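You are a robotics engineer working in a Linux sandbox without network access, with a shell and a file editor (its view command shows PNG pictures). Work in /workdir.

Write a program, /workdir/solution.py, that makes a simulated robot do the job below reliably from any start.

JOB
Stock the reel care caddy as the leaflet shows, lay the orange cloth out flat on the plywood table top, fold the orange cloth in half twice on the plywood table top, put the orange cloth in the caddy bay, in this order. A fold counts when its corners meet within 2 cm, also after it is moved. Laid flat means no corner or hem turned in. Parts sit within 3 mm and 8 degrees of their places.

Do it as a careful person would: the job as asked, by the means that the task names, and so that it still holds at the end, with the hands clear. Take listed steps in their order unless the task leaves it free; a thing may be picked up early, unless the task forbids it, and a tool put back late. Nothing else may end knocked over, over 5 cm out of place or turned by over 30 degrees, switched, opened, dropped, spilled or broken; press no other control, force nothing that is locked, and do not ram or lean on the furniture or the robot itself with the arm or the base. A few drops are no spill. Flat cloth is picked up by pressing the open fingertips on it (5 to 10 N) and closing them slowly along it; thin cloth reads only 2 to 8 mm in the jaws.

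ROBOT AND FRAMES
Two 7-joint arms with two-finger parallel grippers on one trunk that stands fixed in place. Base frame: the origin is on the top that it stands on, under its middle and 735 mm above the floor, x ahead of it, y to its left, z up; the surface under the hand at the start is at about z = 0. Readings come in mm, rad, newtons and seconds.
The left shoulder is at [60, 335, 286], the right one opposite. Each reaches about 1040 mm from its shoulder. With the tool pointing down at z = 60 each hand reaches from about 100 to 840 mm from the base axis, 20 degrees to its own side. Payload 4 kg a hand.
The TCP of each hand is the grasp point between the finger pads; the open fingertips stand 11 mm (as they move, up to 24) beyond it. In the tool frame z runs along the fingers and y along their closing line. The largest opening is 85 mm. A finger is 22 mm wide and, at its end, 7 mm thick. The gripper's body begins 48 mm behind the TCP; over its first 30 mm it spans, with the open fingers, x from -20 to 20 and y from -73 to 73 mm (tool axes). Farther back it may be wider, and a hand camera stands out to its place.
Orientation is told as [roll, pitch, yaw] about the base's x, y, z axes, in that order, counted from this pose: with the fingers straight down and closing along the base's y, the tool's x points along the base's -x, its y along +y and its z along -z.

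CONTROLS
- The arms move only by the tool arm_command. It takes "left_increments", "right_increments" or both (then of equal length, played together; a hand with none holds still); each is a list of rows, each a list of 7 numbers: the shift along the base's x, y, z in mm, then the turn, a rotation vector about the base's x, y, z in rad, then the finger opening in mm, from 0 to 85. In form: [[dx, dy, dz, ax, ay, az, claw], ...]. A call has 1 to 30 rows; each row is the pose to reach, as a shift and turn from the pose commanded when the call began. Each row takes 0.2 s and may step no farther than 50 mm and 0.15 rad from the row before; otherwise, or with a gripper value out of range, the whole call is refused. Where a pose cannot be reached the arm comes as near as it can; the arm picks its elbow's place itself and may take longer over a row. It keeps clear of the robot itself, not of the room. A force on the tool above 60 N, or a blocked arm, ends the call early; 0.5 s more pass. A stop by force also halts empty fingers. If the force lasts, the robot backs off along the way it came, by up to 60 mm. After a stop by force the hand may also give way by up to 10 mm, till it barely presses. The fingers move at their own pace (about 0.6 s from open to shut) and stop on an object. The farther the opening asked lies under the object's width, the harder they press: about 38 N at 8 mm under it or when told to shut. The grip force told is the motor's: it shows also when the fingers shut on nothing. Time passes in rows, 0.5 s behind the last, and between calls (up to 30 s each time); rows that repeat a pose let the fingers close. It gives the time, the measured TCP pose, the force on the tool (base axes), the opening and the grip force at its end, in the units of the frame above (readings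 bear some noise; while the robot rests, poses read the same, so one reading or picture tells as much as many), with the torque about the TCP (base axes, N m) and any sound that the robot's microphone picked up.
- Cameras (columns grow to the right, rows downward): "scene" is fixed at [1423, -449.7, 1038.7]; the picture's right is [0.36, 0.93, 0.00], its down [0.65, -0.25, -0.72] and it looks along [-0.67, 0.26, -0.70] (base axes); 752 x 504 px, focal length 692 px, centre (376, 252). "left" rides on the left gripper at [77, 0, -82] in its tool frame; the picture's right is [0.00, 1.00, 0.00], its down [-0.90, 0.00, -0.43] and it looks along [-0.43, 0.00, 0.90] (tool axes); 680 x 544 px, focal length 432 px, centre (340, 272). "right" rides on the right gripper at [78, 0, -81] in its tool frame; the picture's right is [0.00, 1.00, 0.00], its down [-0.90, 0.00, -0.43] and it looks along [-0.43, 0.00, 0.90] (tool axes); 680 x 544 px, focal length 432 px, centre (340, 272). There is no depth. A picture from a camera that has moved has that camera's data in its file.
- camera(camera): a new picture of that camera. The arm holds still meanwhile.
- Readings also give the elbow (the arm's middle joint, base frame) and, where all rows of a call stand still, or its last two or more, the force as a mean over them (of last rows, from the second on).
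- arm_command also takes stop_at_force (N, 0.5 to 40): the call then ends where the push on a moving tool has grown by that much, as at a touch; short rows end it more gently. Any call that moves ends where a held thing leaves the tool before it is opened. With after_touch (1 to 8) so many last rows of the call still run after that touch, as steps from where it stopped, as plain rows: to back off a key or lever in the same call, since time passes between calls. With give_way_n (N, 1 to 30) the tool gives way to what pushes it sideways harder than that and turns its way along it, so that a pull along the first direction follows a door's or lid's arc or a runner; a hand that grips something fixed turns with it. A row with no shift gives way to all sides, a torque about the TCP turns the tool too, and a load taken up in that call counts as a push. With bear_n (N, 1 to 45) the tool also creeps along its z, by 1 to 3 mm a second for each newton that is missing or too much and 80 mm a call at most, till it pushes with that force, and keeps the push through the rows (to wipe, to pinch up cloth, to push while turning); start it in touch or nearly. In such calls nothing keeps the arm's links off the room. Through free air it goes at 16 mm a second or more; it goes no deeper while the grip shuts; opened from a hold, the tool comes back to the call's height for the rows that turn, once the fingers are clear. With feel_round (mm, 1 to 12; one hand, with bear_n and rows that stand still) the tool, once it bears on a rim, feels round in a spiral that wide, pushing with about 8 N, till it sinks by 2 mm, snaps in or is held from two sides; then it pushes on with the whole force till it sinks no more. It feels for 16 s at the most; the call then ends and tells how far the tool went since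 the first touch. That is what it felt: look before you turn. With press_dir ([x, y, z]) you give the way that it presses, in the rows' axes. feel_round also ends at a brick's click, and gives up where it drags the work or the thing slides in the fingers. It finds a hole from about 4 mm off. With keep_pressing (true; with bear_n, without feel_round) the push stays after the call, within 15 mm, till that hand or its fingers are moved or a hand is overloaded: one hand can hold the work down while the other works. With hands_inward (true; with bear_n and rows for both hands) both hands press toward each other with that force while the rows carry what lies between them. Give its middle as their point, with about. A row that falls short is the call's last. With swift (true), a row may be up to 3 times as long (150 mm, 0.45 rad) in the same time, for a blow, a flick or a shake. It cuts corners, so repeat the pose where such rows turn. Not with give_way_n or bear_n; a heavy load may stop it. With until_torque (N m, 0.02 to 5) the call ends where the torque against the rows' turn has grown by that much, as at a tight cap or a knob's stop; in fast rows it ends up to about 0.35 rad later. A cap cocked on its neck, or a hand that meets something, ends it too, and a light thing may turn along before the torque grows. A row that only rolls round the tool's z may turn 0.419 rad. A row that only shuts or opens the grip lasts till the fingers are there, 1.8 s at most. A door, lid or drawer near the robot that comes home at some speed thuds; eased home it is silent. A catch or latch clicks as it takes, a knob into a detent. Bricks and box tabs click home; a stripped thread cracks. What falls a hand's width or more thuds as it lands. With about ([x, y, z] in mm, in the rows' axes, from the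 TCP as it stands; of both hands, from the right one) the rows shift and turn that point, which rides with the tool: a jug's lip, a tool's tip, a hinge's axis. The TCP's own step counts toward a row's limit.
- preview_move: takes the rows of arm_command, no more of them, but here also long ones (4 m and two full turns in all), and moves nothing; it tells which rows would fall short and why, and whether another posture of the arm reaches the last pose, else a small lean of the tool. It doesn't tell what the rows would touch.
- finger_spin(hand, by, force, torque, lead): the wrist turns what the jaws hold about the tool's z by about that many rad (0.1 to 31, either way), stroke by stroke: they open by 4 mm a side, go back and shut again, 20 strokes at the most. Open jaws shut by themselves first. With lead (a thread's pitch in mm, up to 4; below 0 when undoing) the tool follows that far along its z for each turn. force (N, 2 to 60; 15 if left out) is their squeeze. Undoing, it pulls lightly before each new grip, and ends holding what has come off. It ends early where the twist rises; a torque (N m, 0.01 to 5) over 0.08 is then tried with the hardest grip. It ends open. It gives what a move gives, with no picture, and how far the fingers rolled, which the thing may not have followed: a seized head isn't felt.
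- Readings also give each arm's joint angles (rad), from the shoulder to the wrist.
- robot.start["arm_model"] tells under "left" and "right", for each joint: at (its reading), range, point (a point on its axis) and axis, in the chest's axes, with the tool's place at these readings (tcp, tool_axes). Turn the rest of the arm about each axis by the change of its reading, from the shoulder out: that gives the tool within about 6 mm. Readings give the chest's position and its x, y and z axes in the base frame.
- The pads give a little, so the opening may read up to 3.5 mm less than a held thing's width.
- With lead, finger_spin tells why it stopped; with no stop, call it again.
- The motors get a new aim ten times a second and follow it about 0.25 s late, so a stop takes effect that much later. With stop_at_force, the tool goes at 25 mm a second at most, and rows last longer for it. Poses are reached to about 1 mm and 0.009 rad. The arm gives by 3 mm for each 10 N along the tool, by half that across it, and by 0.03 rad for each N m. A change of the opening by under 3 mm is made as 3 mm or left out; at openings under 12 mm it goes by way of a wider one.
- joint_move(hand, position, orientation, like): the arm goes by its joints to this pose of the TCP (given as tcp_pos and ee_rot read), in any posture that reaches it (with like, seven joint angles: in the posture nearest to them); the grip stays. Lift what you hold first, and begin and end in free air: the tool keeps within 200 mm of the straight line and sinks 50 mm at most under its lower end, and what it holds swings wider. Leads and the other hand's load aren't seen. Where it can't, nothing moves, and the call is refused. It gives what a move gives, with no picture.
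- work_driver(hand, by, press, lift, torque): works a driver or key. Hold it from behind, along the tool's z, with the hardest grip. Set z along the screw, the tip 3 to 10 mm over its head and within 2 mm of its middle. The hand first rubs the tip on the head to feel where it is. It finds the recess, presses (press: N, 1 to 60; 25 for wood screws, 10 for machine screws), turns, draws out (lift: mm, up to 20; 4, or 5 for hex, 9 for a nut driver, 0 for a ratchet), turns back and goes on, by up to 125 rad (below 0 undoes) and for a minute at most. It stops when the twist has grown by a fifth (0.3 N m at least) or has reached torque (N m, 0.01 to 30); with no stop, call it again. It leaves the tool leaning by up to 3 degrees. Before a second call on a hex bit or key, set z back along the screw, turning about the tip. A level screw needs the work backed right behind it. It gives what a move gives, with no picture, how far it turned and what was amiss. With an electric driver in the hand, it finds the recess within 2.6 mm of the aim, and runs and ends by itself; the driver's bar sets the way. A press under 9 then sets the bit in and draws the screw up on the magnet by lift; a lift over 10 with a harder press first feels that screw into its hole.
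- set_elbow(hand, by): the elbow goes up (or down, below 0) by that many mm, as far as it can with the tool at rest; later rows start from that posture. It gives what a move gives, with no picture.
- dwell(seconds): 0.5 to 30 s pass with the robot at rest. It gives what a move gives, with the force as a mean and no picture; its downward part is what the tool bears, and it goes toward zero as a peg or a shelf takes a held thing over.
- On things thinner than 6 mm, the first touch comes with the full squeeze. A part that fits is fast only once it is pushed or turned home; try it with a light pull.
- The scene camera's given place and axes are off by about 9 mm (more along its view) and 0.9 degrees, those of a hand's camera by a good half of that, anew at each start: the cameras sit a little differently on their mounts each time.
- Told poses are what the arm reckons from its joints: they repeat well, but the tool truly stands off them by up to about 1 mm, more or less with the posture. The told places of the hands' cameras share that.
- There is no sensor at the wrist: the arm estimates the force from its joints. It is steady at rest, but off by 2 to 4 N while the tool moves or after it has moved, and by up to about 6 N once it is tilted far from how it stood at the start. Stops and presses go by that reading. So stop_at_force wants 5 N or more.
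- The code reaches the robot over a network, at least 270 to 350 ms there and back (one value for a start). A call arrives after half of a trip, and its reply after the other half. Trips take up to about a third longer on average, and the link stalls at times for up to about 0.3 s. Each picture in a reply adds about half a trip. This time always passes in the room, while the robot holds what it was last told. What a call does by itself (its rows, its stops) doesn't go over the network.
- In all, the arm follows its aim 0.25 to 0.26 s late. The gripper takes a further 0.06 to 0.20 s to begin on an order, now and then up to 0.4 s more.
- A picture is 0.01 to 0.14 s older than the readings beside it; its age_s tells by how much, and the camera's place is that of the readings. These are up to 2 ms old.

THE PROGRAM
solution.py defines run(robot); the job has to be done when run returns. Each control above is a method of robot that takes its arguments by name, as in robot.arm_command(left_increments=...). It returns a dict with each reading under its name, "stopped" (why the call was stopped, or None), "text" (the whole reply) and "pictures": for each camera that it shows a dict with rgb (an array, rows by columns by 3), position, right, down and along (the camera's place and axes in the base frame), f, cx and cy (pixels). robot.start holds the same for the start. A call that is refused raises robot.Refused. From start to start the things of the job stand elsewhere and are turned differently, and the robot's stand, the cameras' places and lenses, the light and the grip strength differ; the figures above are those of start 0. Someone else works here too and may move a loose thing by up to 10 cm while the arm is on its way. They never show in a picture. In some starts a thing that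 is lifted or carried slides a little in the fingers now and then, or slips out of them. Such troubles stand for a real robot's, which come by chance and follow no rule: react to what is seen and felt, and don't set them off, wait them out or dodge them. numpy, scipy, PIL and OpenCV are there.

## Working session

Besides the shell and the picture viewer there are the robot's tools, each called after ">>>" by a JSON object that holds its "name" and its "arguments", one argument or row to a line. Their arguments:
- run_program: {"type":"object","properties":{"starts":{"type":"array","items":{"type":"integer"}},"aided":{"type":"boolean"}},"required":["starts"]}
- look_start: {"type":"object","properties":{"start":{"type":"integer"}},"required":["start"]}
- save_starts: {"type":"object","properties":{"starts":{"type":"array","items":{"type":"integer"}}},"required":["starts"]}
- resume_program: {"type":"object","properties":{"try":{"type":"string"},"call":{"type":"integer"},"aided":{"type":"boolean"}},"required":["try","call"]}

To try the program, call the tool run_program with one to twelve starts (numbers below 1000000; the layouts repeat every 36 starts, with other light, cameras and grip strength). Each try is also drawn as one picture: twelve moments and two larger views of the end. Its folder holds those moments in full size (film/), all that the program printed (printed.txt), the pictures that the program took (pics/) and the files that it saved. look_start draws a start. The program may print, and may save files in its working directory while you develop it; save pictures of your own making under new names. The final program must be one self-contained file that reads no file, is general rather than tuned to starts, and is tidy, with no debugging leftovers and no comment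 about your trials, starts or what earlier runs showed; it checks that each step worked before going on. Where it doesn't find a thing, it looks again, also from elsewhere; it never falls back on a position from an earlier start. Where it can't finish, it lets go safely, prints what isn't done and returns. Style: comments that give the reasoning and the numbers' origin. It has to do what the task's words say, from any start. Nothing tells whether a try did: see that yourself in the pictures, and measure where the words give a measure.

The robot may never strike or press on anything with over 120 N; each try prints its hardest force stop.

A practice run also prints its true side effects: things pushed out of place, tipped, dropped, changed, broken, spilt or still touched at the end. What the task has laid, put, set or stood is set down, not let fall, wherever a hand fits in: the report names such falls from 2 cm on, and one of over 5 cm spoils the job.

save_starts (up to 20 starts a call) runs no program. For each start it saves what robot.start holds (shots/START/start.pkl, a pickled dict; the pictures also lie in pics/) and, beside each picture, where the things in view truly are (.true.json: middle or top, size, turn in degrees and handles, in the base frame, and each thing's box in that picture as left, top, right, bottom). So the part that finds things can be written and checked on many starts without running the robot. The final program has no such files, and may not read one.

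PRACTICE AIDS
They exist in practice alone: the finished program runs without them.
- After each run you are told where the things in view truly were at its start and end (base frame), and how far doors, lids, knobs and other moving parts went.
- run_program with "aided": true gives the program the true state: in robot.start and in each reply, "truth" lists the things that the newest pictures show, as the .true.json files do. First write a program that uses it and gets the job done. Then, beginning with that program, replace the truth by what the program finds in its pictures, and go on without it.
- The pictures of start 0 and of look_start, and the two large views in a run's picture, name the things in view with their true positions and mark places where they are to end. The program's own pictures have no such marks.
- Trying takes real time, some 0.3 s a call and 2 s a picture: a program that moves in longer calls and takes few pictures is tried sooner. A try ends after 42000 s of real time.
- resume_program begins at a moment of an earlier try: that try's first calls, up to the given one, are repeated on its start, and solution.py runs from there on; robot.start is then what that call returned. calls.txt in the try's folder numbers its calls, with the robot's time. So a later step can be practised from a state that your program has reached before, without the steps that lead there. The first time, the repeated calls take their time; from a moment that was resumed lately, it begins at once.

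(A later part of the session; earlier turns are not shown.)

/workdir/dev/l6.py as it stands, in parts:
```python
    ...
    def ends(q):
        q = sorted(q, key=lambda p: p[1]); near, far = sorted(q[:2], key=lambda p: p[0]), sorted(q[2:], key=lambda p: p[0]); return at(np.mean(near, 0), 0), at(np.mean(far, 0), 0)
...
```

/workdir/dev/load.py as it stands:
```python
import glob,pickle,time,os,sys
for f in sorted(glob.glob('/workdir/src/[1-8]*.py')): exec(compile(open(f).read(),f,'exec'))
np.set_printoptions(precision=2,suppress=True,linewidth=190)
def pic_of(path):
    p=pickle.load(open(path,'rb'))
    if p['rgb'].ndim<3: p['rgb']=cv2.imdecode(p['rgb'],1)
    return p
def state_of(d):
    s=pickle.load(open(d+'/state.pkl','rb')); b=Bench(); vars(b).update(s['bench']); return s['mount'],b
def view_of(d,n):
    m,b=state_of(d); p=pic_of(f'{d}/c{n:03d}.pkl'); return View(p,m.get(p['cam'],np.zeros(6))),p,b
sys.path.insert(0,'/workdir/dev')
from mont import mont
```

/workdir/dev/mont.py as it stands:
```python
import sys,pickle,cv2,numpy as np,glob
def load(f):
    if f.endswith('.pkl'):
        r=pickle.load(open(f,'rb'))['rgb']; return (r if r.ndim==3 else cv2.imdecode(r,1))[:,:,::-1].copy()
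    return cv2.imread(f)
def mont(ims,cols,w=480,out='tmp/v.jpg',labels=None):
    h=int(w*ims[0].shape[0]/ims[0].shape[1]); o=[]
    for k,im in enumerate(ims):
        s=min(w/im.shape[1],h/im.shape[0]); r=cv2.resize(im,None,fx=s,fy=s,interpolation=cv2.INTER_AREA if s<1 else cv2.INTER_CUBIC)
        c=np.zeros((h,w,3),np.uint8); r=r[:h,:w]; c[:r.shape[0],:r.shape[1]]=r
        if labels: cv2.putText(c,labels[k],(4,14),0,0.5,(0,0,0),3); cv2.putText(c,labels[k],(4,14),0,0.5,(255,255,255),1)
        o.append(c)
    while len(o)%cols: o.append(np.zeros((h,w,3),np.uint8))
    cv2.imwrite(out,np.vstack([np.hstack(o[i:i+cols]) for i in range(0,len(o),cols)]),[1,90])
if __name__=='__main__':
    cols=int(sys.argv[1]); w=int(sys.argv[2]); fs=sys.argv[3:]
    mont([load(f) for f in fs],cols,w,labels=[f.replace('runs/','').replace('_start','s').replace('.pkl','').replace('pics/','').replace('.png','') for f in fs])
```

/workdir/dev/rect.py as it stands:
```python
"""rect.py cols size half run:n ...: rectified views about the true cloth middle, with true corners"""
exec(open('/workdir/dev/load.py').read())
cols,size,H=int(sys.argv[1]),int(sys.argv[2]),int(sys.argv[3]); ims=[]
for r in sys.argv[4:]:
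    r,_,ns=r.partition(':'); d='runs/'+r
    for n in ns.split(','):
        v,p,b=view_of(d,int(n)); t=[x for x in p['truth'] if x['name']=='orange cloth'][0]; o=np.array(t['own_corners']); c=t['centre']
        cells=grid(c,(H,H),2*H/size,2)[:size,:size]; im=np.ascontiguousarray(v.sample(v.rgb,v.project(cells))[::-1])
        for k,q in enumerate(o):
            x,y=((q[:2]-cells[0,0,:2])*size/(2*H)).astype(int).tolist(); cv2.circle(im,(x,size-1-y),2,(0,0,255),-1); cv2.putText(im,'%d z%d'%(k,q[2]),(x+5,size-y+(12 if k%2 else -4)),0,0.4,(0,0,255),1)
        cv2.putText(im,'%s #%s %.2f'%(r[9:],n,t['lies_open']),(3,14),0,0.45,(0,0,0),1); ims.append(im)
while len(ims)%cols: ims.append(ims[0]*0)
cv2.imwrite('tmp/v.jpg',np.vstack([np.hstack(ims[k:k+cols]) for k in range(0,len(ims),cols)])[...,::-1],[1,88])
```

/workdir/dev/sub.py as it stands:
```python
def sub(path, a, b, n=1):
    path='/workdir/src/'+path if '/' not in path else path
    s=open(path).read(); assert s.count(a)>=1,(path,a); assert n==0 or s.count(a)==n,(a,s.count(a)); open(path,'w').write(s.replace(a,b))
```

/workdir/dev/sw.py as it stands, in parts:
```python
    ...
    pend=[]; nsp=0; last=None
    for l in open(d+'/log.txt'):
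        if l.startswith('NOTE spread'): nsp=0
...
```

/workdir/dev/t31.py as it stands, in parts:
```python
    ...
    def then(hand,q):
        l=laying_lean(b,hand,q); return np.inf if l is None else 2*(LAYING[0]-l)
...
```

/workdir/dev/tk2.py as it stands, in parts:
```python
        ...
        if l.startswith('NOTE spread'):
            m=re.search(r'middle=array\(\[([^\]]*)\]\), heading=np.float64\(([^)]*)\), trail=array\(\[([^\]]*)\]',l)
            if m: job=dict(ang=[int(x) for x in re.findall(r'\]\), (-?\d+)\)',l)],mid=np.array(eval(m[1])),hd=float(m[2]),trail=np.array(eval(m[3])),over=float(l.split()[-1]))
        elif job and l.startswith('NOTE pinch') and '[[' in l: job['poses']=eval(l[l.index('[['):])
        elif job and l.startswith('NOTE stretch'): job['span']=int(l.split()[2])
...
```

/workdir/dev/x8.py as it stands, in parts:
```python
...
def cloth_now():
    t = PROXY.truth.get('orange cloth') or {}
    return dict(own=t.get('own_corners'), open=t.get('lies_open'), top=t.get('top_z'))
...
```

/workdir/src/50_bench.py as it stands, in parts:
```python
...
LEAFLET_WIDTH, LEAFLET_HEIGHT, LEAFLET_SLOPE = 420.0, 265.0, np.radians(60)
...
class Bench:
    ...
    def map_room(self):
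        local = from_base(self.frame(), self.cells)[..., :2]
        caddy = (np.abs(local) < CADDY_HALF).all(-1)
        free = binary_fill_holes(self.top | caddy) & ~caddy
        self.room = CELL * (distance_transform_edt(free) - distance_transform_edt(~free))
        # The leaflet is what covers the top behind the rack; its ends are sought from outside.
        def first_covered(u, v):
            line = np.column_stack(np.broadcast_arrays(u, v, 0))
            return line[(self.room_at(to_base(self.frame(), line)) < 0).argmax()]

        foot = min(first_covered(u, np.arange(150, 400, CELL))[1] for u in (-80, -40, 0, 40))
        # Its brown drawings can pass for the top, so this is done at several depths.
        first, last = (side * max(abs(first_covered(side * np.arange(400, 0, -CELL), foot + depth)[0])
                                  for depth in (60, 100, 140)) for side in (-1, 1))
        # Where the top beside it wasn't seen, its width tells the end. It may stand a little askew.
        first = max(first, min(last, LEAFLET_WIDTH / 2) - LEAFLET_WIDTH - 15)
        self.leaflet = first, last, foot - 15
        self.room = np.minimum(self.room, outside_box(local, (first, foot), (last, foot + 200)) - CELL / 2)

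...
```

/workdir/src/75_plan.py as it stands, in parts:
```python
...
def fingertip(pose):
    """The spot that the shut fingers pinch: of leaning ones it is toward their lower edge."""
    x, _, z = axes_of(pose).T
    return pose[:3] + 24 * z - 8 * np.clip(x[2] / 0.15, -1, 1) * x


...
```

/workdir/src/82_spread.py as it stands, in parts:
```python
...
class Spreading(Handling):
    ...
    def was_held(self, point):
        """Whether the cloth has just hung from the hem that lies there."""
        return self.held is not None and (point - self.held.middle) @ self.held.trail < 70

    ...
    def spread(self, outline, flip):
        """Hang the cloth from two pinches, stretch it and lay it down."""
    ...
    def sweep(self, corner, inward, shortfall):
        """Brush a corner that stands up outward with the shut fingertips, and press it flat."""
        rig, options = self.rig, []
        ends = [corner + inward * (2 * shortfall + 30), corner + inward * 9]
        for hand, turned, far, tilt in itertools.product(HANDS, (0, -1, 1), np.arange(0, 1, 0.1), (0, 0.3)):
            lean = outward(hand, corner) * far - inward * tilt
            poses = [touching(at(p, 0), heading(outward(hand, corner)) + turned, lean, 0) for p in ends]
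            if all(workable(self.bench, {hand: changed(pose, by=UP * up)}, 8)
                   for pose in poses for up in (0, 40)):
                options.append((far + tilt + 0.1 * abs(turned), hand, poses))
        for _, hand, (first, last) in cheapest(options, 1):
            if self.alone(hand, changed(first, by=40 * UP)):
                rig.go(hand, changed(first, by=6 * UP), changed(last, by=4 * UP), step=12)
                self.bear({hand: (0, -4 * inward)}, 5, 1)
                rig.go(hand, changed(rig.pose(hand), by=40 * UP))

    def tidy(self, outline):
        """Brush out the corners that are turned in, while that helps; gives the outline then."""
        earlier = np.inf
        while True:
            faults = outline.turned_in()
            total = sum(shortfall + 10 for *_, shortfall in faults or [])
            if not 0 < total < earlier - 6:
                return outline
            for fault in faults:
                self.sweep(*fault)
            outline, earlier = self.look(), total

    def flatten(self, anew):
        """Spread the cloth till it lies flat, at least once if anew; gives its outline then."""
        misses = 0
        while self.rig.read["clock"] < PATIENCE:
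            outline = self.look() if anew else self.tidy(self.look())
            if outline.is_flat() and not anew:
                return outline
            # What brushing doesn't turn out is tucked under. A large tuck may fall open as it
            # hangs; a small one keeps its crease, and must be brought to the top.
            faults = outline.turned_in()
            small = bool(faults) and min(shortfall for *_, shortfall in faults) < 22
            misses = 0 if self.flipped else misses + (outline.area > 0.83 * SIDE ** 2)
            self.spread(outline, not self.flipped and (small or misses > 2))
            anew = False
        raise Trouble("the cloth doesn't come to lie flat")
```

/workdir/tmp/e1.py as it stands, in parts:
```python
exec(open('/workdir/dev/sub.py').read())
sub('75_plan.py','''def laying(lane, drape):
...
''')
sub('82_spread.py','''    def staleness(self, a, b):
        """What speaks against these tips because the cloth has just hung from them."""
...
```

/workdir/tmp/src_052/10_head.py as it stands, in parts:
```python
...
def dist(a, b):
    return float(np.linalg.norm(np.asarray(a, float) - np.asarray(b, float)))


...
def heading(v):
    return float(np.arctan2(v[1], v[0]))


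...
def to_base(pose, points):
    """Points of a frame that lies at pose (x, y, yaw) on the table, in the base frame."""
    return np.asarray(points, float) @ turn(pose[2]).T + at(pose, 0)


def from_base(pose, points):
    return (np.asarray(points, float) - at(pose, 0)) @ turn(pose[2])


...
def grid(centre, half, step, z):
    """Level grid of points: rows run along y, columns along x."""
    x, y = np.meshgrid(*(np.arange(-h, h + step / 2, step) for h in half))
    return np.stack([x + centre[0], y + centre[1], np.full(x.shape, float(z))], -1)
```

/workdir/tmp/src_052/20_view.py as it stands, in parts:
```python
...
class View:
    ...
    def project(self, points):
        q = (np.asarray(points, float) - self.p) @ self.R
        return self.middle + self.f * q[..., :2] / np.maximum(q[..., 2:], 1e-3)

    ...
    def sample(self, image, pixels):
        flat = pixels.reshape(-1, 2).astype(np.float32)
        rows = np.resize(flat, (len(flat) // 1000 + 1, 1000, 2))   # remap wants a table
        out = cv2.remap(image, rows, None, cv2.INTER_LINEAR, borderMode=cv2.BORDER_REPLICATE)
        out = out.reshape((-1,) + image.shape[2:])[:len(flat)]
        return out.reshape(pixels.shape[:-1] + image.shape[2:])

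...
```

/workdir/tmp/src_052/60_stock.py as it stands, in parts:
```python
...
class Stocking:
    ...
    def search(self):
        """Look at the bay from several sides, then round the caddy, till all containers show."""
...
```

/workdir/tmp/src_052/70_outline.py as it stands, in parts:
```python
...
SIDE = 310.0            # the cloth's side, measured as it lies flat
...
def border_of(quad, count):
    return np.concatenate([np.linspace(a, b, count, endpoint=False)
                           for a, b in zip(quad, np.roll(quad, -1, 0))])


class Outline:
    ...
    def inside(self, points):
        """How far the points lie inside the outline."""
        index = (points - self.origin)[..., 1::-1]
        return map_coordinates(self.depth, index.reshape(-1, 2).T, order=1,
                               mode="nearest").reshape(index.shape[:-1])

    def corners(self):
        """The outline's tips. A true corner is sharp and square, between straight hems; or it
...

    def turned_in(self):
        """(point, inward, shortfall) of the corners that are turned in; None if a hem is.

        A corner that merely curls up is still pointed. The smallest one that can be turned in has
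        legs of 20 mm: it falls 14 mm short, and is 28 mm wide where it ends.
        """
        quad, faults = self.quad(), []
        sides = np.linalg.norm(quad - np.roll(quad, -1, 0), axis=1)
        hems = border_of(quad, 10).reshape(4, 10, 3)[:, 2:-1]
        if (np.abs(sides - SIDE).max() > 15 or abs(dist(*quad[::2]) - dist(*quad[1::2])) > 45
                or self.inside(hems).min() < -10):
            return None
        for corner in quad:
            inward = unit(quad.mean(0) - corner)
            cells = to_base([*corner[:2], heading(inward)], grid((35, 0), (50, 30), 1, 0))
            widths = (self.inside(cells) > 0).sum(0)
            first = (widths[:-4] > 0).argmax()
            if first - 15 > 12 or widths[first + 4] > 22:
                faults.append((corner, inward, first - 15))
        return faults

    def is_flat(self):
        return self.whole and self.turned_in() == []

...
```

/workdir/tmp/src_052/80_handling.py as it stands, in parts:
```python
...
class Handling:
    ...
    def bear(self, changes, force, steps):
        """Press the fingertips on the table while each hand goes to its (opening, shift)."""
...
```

View /workdir/tmp/v.jpg

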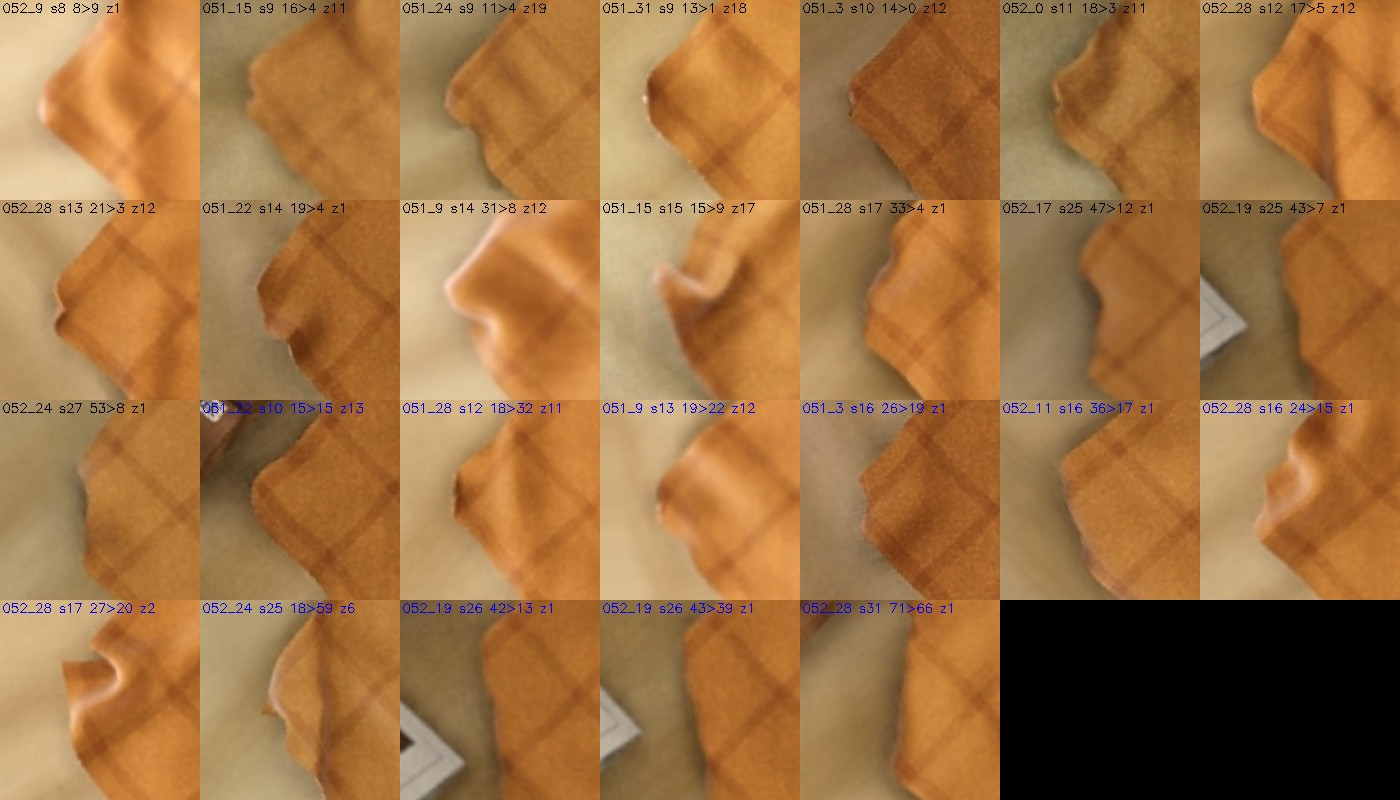

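```bash
cd /workdir && cat > tmp/e2.py <<'EOF'
exec(open('/workdir/dev/sub.py').read())
sub('70_outline.py','''    def turned_in(self):
        """(point, inward, shortfall) of the corners that are turned in; None if a hem is.

        A corner that merely curls up is still pointed. The smallest one that can be turned in has
        legs of 20 mm: it falls 14 mm short, and is 28 mm wide where it ends.
        """
        quad, faults = self.quad(), []
        sides = np.linalg.norm(quad - np.roll(quad, -1, 0), axis=1)
        hems = border_of(quad, 10).reshape(4, 10, 3)[:, 2:-1]
        if (np.abs(sides - SIDE).max() > 15 or abs(dist(*quad[::2]) - dist(*quad[1::2])) > 45
                or self.inside(hems).min() < -10):
            return None
        for corner in quad:
''','''    def hems_lie_out(self):
        """Whether the outline is a square of the cloth's size, apart from its corners."""
        quad = self.quad()
        sides = np.linalg.norm(quad - np.roll(quad, -1, 0), axis=1)
        hems = border_of(quad, 10).reshape(4, 10, 3)[:, 2:-1]
        return (np.abs(sides - SIDE).max() < 15 and abs(dist(*quad[::2]) - dist(*quad[1::2])) < 45
                and self.inside(hems).min() > -10)

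    def turned_in(self):
        """(point, inward, shortfall) of the corners that are turned in.

        A corner that merely curls up is still pointed. The smallest one that can be turned in has
        legs of 20 mm: it falls 14 mm short, and is 28 mm wide where it ends.
        """
        quad, faults = self.quad(), []
        for corner in quad:
''')
sub('70_outline.py','''return self.whole and self.turned_in() == []''','''return self.whole and self.hems_lie_out() and not self.turned_in()''')
sub('82_spread.py','''        """Brush a corner that stands up outward with the shut fingertips, and press it flat."""''',
'''        """Brush a corner outward with the shut fingertips. A tip that only stands up is then
        pressed flat; on a corner that is tucked under, that would set the crease."""''')
sub('82_spread.py','''                self.bear({hand: (0, -4 * inward)}, 5, 1)
''','''                if shortfall < 14:
                    self.bear({hand: (0, -4 * inward)}, 5, 1)
''')
sub('82_spread.py','''    def tidy(self, outline):
        """Brush out the corners that are turned in, while that helps; gives the outline then."""
        earlier = np.inf
        while True:
            faults = outline.turned_in()
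            total = sum(shortfall + 10 for *_, shortfall in faults or [])
''','''    def faults(self, outline):
        """The corners that are turned in, of cloth that is open enough to tell them."""
        if self.flipped and outline.area > 0.78 * SIDE ** 2:   # the held hem lies doubled
            return [fault for fault in outline.turned_in() if not self.was_held(fault[0])]
        return outline.turned_in() if outline.hems_lie_out() else []

    def tidy(self, outline):
        """Brush out the corners that are turned in, while that helps; gives the outline then."""
        earlier = np.inf
        while True:
            faults = self.faults(outline)
            total = sum(shortfall + 10 for *_, shortfall in faults)
''')
sub('82_spread.py','''            # What brushing doesn't turn out is tucked under. A large tuck may fall open as it
            # hangs; a small one keeps its crease, and must be brought to the top.
            faults = outline.turned_in()
            small = bool(faults) and min(shortfall for *_, shortfall in faults) < 22
            misses = 0 if self.flipped else misses + (outline.area > 0.83 * SIDE ** 2)
            self.spread(outline, not self.flipped and (small or misses > 2))
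''','''            # What brushing doesn't turn out is tucked under. A tuck may fall open as it hangs;
            # a small one that hasn't done so keeps its crease, and must be brought to the top.
            creased = any(shortfall < 22 and not self.was_held(point)
                          for point, _, shortfall in self.faults(outline))
            misses = 0 if self.flipped else misses + (outline.area > 0.86 * SIDE ** 2)
            self.spread(outline, not self.flipped and (creased or misses > 3))
''')
sub('50_bench.py','''        first = max(first, min(last, LEAFLET_WIDTH / 2) - LEAFLET_WIDTH - 15)
''','''        first = max(first, min(last, LEAFLET_WIDTH / 2) - LEAFLET_WIDTH - 15)
''')
EOF
python3 tmp/e2.py; cat dev/lf.py; python3 dev/lf.py 2>&1 | tail -50
```

```text
exec(open('/workdir/dev/load.py').read())
for d in sorted(glob.glob('runs/05[12]_start*')+glob.glob('runs/009_start*')):
    try: m,b=state_of(d)
    except Exception: continue
    t=None
    for f in sorted(glob.glob(d+'/c*.pkl'))[:12]:
        p=pickle.load(open(f,'rb')); x=[x for x in (p['truth'] or []) if 'leaflet' in x['name']]
        if x: t=x[0]; break
    b.map_room()
    if t:
        yaw=[v for k,v in t.items() if 'deg' in k or k=='yaw' or 'turn' in k][0]; c=from_base(b.frame(),t['centre'])
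        print(d[5:],np.round(b.leaflet),'true',np.round(c[:2]),round(yaw-np.degrees(b.frame()[2])),'end err',round(b.leaflet[1]-c[0]-210))
print(t)
ims=[]
for d in ('runs/052_start31','runs/052_start19','runs/052_start0'):
    m,b=state_of(d); cells=to_base(b.frame(),grid((150,0),(600,500),3,0)); im=((b.room_at(cells)>0)*255).astype(np.uint8)[::-1]; ims.append(im)
cv2.imwrite('tmp/v.jpg',np.hstack(ims))
009_start0 [-255.  180.  155.] true [-27. 263.] 0 end err -3
009_start1 [-265.  170.  135.] true [-36. 270.] 3 end err -4
009_start15 [-265.  170.  135.] true [-38. 262.] 3 end err -2
009_start2 [-225.  240.  170.] true [ 32. 279.] 0 end err -2
009_start24 [-225.  210.  165.] true [  6. 269.] 0 end err -6
009_start3 [-225.  225.  135.] true [ 19. 259.] 0 end err -4
009_start31 [-230.  205.  155.] true [  1. 271.] 5 end err -6
009_start33 [-225.  220.  165.] true [ 15. 270.] 0 end err -5
009_start4 [-225.  250.  160.] true [ 41. 265.] -4 end err -1
009_start5 [-225.  230.  145.] true [ 25. 269.] 3 end err -5
009_start6 [-225.  240.  160.] true [ 25. 265.] -5 end err 5
009_start7 [-255.  180.  165.] true [-31. 273.] -2 end err 1
051_start0 [-225.  330.  135.] true [ -6. 230.] -7 end err 126
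051_start10 [-225.  225.  135.] true [ 18. 261.] -1 end err -3
051_start13 [-225.  225.  160.] true [ 12. 268.] -4 end err 3
051_start15 [-265.  170.  135.] true [-39. 262.] 3 end err -1
051_start17 [-245.  190.  175.] true [-17. 280.] 2 end err -3
051_start2 [-225.  240.  170.] true [ 33. 278.] 0 end err -3
051_start22 [-225.  315.  180.] true [ -3. 288.] 0 end err 108
051_start24 [-225.  210.  165.] true [  5. 271.] 0 end err -5
051_start28 [-225.  215.  135.] true [ 12. 263.] 1 end err -7
051_start3 [-225.  315.  135.] true [ 31. 217.] -2 end err 74
051_start31 [-230.  205.  150.] true [  1. 267.] 6 end err -6
051_start9 [-225.  215.  160.] true [  8. 270.] -1 end err -3
052_start0 [-255.  180.  160.] true [-27. 264.] 0 end err -3
052_start11 [-225.  215.  165.] true [ 10. 270.] 1 end err -5
052_start13 [-225.  225.  155.] true [ 15. 267.] -4 end err 0
052_start15 [-260.  175.  135.] true [-38. 262.] 3 end err 3
052_start17 [-245.  190.  175.] true [-16. 281.] 2 end err -4
052_start19 [-225.  230.  135.] true [ 25. 253.] -1 end err -5
052_start22 [-230.  205.  180.] true [ -6. 291.] 1 end err 1
052_start24 [-225.  210.  165.] true [  6. 269.] 0 end err -6
052_start28 [-225.  215.  145.] true [  9. 264.] 2 end err -4
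052_start31 [-235.  200.  155.] true [  1. 271.] 5 end err -11
052_start6 [-225.  240.  160.] true [ 26. 265.] -5 end err 4
052_start9 [-225.  215.  165.] true [  5. 271.] -1 end err 0
{'name': 'caddy leaflet', 'centre': [451.0, 268.0, 133.0], 'size': [420.0, 193.0, 265.0], 'yaw': -1.0, 'tilt': 0, 'foot_top_z': [0.0, 265.0]}
```

```bash
cd /workdir && python3 - <<'EOF'
exec(open('/workdir/dev/sub.py').read())
sub('50_bench.py','''        # Where the top beside it wasn't seen, its width tells the end. It may stand a little askew.
        first = max(first, min(last, LEAFLET_WIDTH / 2) - LEAFLET_WIDTH - 15)
''','''        # Where the top beside it wasn't seen, its width tells the end. It may stand a little askew.
        first, last = (max(first, min(last, LEAFLET_WIDTH / 2) - LEAFLET_WIDTH - 15),
                       min(last, max(first, -LEAFLET_WIDTH / 2) + LEAFLET_WIDTH + 55))
''')
EOF
cat > dev/fl.py <<'EOF'
"""flat cloths before the first fold, with the pinches and the outcome"""
exec(open('/workdir/dev/load.py').read())
import json,re
rows=[]
for g in sys.argv[1:]:
  for d in sorted(glob.glob('runs/'+g)):
    last=None; pin=None; land=[]
    for l in open(d+'/log.txt'):
        if l.startswith('NOTE pinch') and '[[' in l: pin=(eval(l[l.index('[['):]),re.search(r'\[[^\]]*\]',l)[0],last); land=[]
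        elif l.startswith('EV '):
            e=json.loads(l[3:])
            if e['kind']=='look': last=e
            if e['kind']=='landed': land.append(e)
            if e['kind']=='folded' and e['L']>200 and pin and e.get('own'):
                o=np.array(e['own']); D=np.linalg.norm(o[:,None]-o,axis=2); G=sorted(int(D[i,j]) for i in range(4) for j in range(i))[:2]
                rows.append((G,d,pin,e['ok']))
ims=[]; S=330
for G,d,(poses,w,look),ok in sorted(rows,key=lambda r:r[0][1]):
    v,pic,bench=view_of(d,look['n']); tips=[fingertip(np.array(p)) for p in poses]; q=np.array(look['quad']); c=q.mean(0); hd=heading(tips[1]-tips[0])
    cells=to_base([*c,hd],grid((0,0),(180,180),360/S,2))[:S,:S]; g=v.sample(v.rgb,v.project(cells)).astype(np.float32).mean(-1)
    m=np.median(g[60:-60,60:-60]); im=cv2.cvtColor(np.clip(128+np.log(g/m)*330,0,255).astype(np.uint8),cv2.COLOR_GRAY2BGR)
    for t in tips:
        x,y=(from_base([*c,hd],t)[:2]+180)*S/360; cv2.circle(im,(int(x),int(y)),2,(255,0,0),-1)
    cv2.putText(im,'%s G%s w%s %.2f %s'%(d[5:8]+'_'+d[14:],G,w.replace('np.float64',''),look['open'],'+' if ok else '-'),(2,12),0,0.42,(0,0,255),1); ims.append(im)
cols=5
while len(ims)%cols: ims.append(ims[0]*0)
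cv2.imwrite('tmp/v.jpg',np.vstack([np.hstack(ims[k:k+cols]) for k in range(0,len(ims),cols)])[...,::-1],[1,88]); print(len(rows))
EOF
python3 dev/fl.py '05[012]_start*'
```

```text
20
```

View /workdir/tmp/v.jpg

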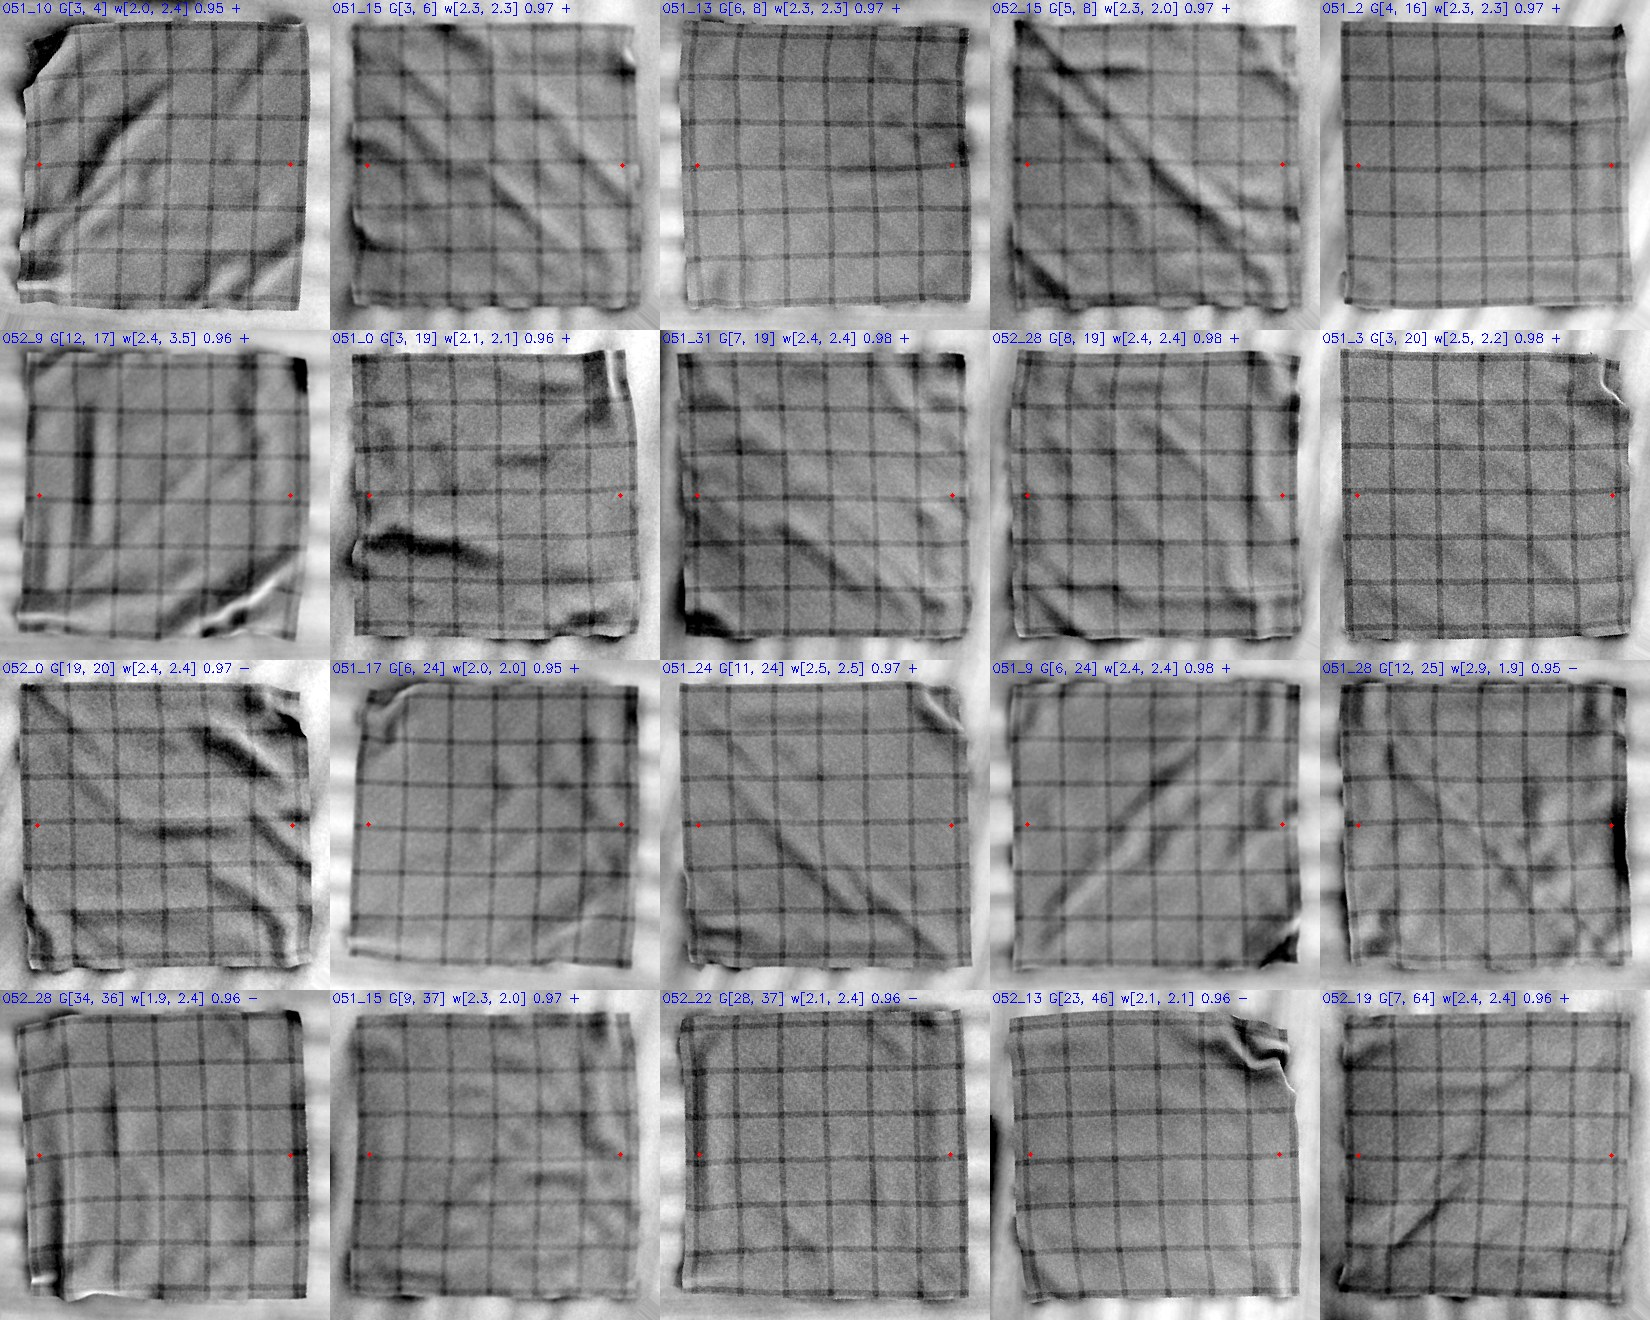

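```bash
cd /workdir && python3 dev/rect.py 6 270 260 052_start0:355,384,411,429,449 052_start13:343 052_start22:285,305,325,343,362 052_start13:363 052_start28:245,265,284,302 052_start13:381,396; for s in 0 22 28 13; do awk '/"fold1"/{f=1} f&&/NOTE (spread|pinch|stretch)/{print substr($0,1,150); if(++n>=7) exit}' runs/052_start$s/log.txt | sed 's/array//g; s/np.float64//g'; echo; done
```

```text
NOTE spread -1.2 [(([812.,  38.]), -18), (([ 944., -191.]), -13)] Lane(middle=([790.,  30.,   0.]), heading=(0.0), trail=arra
NOTE pinch True [3.1, 2.4] [[807.88, 37.5, 25.52, 0.2, 0.48, 0.1, 40.0], [936.65, -193.51, 25.27, 0.29, 0.59, 0.17, 40.0]]
NOTE stretch 237 (403.0,)
NOTE spread -1.01 [(([717., -73.]), -33), (([ 846., -237.]), 5)] Lane(middle=([650., -50.,   0.]), heading=(-1.57079632679489
NOTE pinch True [2.4, 2.8] [[716.19, -73.01, 25.41, 0.1, 0.36, 0.04, 40.0], [844.97, -237.75, 25.41, 0.75, 0.27, 0.25, 40.0]]
NOTE stretch 193 (200.0,)
NOTE stretch 206 (403.0,)

NOTE spread -1.04 [(([785.,  88.]), -15), (([ 794., -154.]), -4)] Lane(middle=([790.,  30.,   0.]), heading=(0.0), trail=arra
NOTE pinch True [6.3, 4.9] [[787.06, 87.71, 24.93, -0.22, 0.24, -0.05, 40.0], [795.48, -153.69, 24.93, -0.03, 0.24, -0.01, 40.0]]
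NOTE stretch 207 (403.0,)
NOTE spread -1.3 [(([ 688., -120.]), -10), (([922., -70.]), -64)] Lane(middle=([650., -30.,   0.]), heading=(-1.5707963267948
NOTE pinch True [2.8, 2.1] [[687.8, -118.81, 25.41, 1.61, 0.01, -0.37, 40.0], [913.71, -75.81, 24.65, -5.62, 0.58, 0.45, 40.0]]
NOTE stretch 394 (403.0,)
NOTE spread -1.56 [(([847., -29.]), 19), (([ 675., -162.]), -16)] Lane(middle=([830.,  10.,   0.]), heading=(-0.2617993877991

NOTE spread -1.42 [(([785.,  12.]), -17), (([ 794., -230.]), -1)] Lane(middle=([790.,  30.,   0.]), heading=(0.0), trail=arra
NOTE pinch True [2.9, 1.9] [[783.9, 12.53, 25.41, -0.26, 0.35, -0.09, 40.0], [797.77, -229.43, 24.1, 0.03, 0.12, 0.0, 40.0]]
NOTE stretch 218 (403.0,)
NOTE spread -0.67 [(([ 679., -105.]), 1), (([913., -65.]), -69)] Lane(middle=([ 750., -270.,    0.]), heading=(-0.26179938779
NOTE pinch True [2.9, 7.6] [[679.4, -107.05, 24.93, 1.75, 0.04, -0.24, 40.0], [904.44, -70.45, 24.65, -5.74, 0.63, 0.38, 40.0]]
NOTE stretch 223 (403.0,)
NOTE spread -1.77 [(([777., -57.]), -32), (([ 617., -211.]), 14)] Lane(middle=([ 750., -270.,    0.]), heading=(-0.2617993877

NOTE spread -1.09 [(([708., -28.]), -2), (([ 844., -240.]), 6)] Lane(middle=([650., -50.,   0.]), heading=(-1.570796326794896
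NOTE pinch True [2.3, 3.2] [[709.96, -27.26, 24.93, 0.54, 0.21, 0.12, 40.0], [842.96, -241.11, 25.41, 0.67, 0.29, 0.23, 40.0]]
NOTE stretch 219 (403.0,)
NOTE spread -1.52 [(([761.,  76.]), 2), (([ 745., -171.]), -3)] Lane(middle=([790.,  30.,   0.]), heading=(0.0), trail=(
NOTE pinch True [2.1, 2.8] [[763.44, 76.16, 24.93, -0.02, 0.24, -0.01, 40.0], [744.62, -170.7, 22.92, -0.12, 0.0, 0.0, 40.0]]
NOTE stretch 396 (403.0,)
NOTE pinch True [3.7] [[899.19, -208.15, 25.52, -0.17, 0.48, -0.08, 40.0]]
```

View /workdir/tmp/v.jpg

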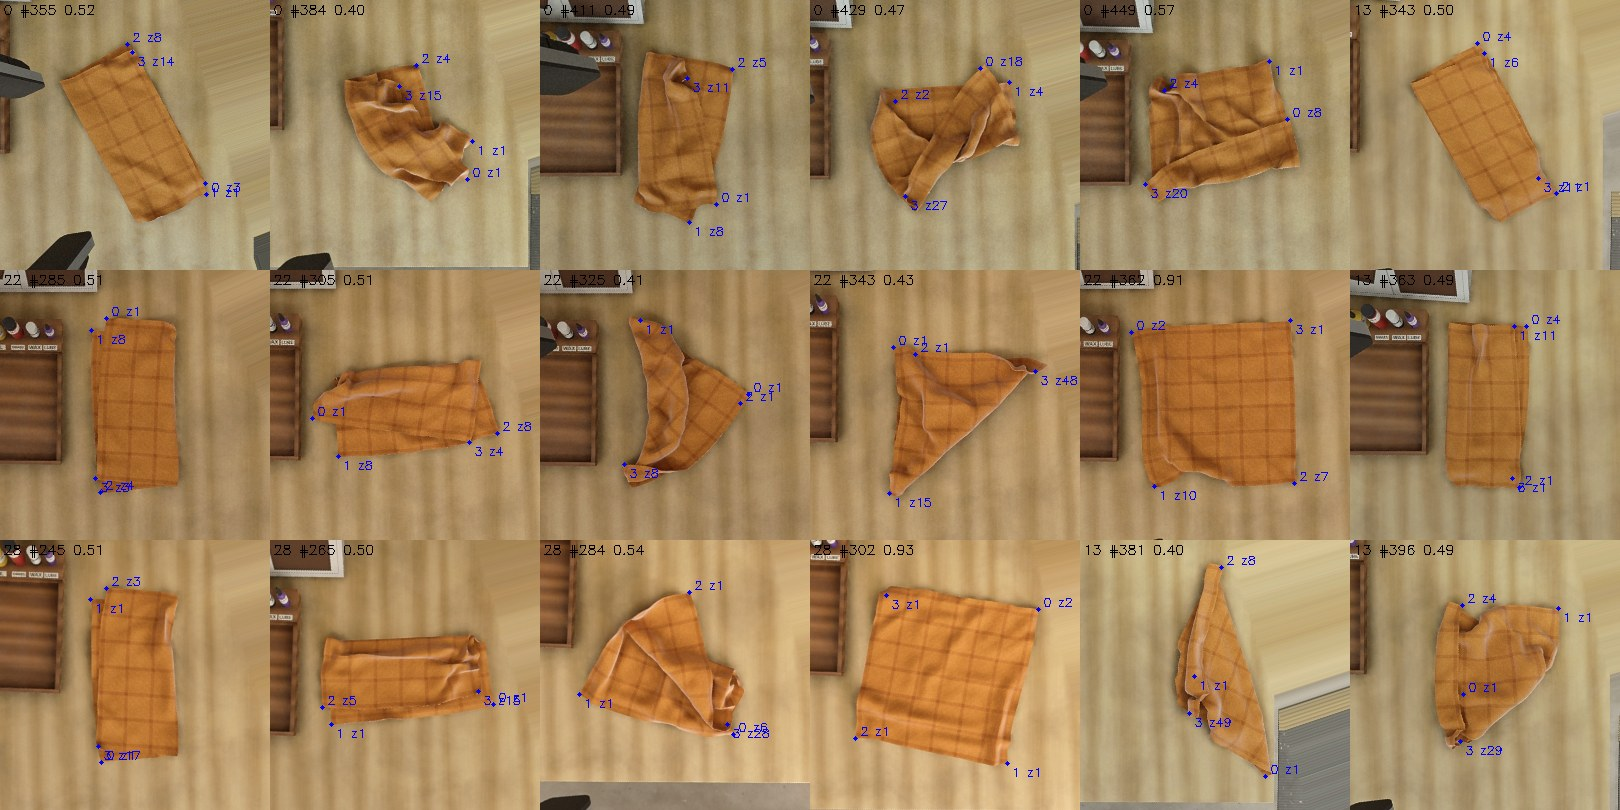

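```bash
cd /workdir && python3 dev/ev2.py '051_start*' -n | sed 's/.*FLAT/FLAT/' | cut -c1-420; python3 dev/ev2.py '051_start*' -n | cut -c1-14 | tr '\n' ' '; grep -h "NOTE clamped" runs/05[12]_start*/log.txt | awk '{printf "%.1f ", $3}'
```

```text
FLAT@617#241 50#262 [ok [2,2,3,1,-1] G[3,19]] fold1+#262 sl 51#269 sl 49#276 25#286 [ok [5,-2,3,9,-1] G12] fold2+#286 sl 26#296 26#303 sl 26#310 26#317 stowed-#317 26#319 !!#321 !!#322 !!#323 MISS s 26#330 s 36#346 !!#356 !!#358 s 36#361 s 53#379 timeup@1028
FLAT@513#208 51#226 [ok [2,-3,4,3,1] G[4,16]] fold1+#226 sl 50#234 sl 50#241 26#251 [ok [6,5,4,2,-3] G16] fold2+#251 sl 26#261 26#274 [ok [6,-1,1,2,-1] G19] stowed+#274 done@699
FLAT@790#310 51#330 [ok [7,2,6,1,1] G[3,20]] fold1+#330 sl 51#337 26#347 [ok [7,2,3,4,-2] G11] fold2+#347 sl 26#357 25#370 [ok [1,1,0,-8,-4] G16] stowed+#370 done@963
FLAT@922#332 51#349 [ok [3,1,8,3,-1] G[6,24]] fold1+#349 sl 50#360 sl 50#367 26#378 [ok [6,1,3,5,-2] G22] fold2+#378 sl 27#388 26#401 [ok [6,-9,4,0,-2] G21] stowed+#401 done@1114
FLAT@491#198 sl 95#205 51#225 [ok [-1,1,9,-3,-4] G[3,4]] fold1+#225 sl 51#234 sl 51#241 sl 50#248 26#258 [ok [7,8,6,-1,-3] G4] fold2+#258 sl 27#269 26#282 [ok [8,-3,6,7,-1] G9] stowed+#282 done@724
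FLAT@835#306 51#323 [ok [5,2,8,1,2] G[6,8]] fold1+#323 sl 51#334 sl 51#343 26#354 [ok [4,4,4,4,-1] G11] fold2+#354 sl 27#364 27#371 sl 27#378 26#389 [ok [1,-2,4,4,-2] G12] stowed+#389 done@1060
FLAT@1034#371 sl 97#378 52#396 [ok [7,1,4,1,0] G[3,6]] fold1+#396 sl 51#406 26#416 [ok [6,0,1,6,0] G18] fold2+#416 sl 26#427 26#438 [BAD [-9,7,44,0,28] G23] stowed-#438 26#440 timeup@1256
FLAT@427#181 !!#189 48#199 [ok [1,-17,3,-1,2] G[6,24]] fold1+#199 sl 48#206 sl 48#213 26#224 [ok [0,-2,11,6,-2] G20] fold2+#224 sl 26#234 27#247 [ok [-1,-1,2,-7,7] G28] stowed+#247 done@614
051_start22: stocked@319 26#149 s 83#165 s 50#183 s 73#198 s 73#215 MISS s 74#226 s 97#242 w 99#248 F 84#261 s 97#276 w 97#278 F 84#291 s 86#306 s 44#322 MISS s 46#332 s 65#346 s 83#362 s 94#378 timeup@1027
FLAT@911#342 51#359 [ok [4,2,15,1,1] G[11,24]] fold1+#359 sl 51#367 sl 51#376 sl 51#385 sl 51#392 26#403 [ok [4,5,1,-1,2] G23] fold2+#403 sl 26#413 27#426 [ok [10,1,-1,4,3] G31] stowed+#426 done@1126
FLAT@876#327 48#344 [BAD [9,10,9,-26,2] G[12,25]] fold1-#344 48#346 s 46#362 s 94#378 w w 97#390 w 97#398 timeup@1072
FLAT@740#267 52#285 [ok [10,1,3,0,2] G[7,19]] fold1+#285 sl 53#293 sl 53#300 sl 52#307 26#318 [ok [6,6,3,2,3] G17] fold2+#318 sl 27#328 26#339 [ok [2,10,8,-3,1] G17] stowed+#339 done@938
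051_start0: sl 051_start2: st 051_start3: sl 051_start9: st 051_start10: s 051_start13: s 051_start15: s 051_start17: s 051_start22: s 051_start24: s 051_start28: s 051_start31: s 2.4 2.7 4.4 2.3 3.9 2.3 3.6 2.3 4.0 2.4 4.4 2.3 4.0 2.5 3.9 2.5 4.0 2.4 4.1 2.4 4.4 2.8 2.8 2.8 2.8 3.2 3.2 3.2 3.2 2.3 4.0 2.3 2.3 2.3 2.3 2.0 2.0 2.0 2.0 2.3 2.3 2.3 2.3 2.4 2.4 2.4 2.4 2.8 2.4 2.4 2.4 2.4 4.0 2.4 2.4 2.4 2.4 2.4 4.0 2.4 2.4 2.4 2.4 3.6 3.6 3.6 3.6 2.4 2.4 2.4 2.4 2.4 3.5 
```

```bash
cd /workdir && cat > dev/cg.py <<'EOF'
"""cg.py globs: close crops of the loose corners after each fold, with the true corners"""
exec(open('/workdir/dev/load.py').read())
import json
ims=[]; S=190; H=38
def crop(d,e,idx,label):
    v,pic,b=view_of(d,e['n']); o=np.array(e['own']); c=o[idx].mean(0); hd=heading(o.mean(0)*0+pic_c(pic)-c)
    cells=to_base([*c[:2],hd-np.pi/4],grid((10,10),(H,H),2*H/S,e['z']))[:S,:S]; im=np.ascontiguousarray(v.sample(v.rgb,v.project(cells)))
    for k in idx:
        x,y=((from_base([*c[:2],hd-np.pi/4],o[k])[:2]-10+H)*S/(2*H)).astype(int).tolist(); cv2.circle(im,(x,y),2,(0,0,255),-1); cv2.putText(im,'%d'%o[k,2],(x+4,y+4),0,0.38,(0,0,255),1)
    D=np.linalg.norm(o[idx][:,None]-o[idx],axis=2).max()
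    cv2.putText(im,'%s %s G%d'%(d[6:8]+'_'+d[14:],label,D),(2,S-5),0,0.42,(255,255,255),1); return im
def pic_c(p): return np.array([x for x in p['truth'] if x['name']=='orange cloth'][0]['centre'],float)
for g in sys.argv[1:]:
  for d in sorted(glob.glob('runs/'+g),key=lambda d:int(d.split('start')[-1])):
    row=[]
    for l in open(d+'/log.txt'):
        if l.startswith('EV '):
            e=json.loads(l[3:])
            if e['kind']=='folded' and e.get('own'):
                o=np.array(e['own']); e['z']=3 if len(row)<3 else 11
                if e['L']>200:
                    k=1 if dist(o[0],o[1])<dist(o[0],o[3]) else 3; row=[crop(d,e,[0,k],'f1'),crop(d,e,[2,4-k],'f1')]
                elif len(row)>=2: row.append(crop(d,e,[0,1,2,3],'f2' if len(row)==2 else 'bay'))
    if len(row)>=3: ims+=(row+[row[0]*0])[:4]
cols=8
while len(ims)%cols: ims.append(ims[0]*0)
cv2.imwrite('tmp/v.jpg',np.vstack([np.hstack(ims[k:k+cols]) for k in range(0,len(ims),cols)])[...,::-1],[1,90])
EOF
python3 dev/cg.py '051_start*' '052_start*'
```

```text
(no output)
```

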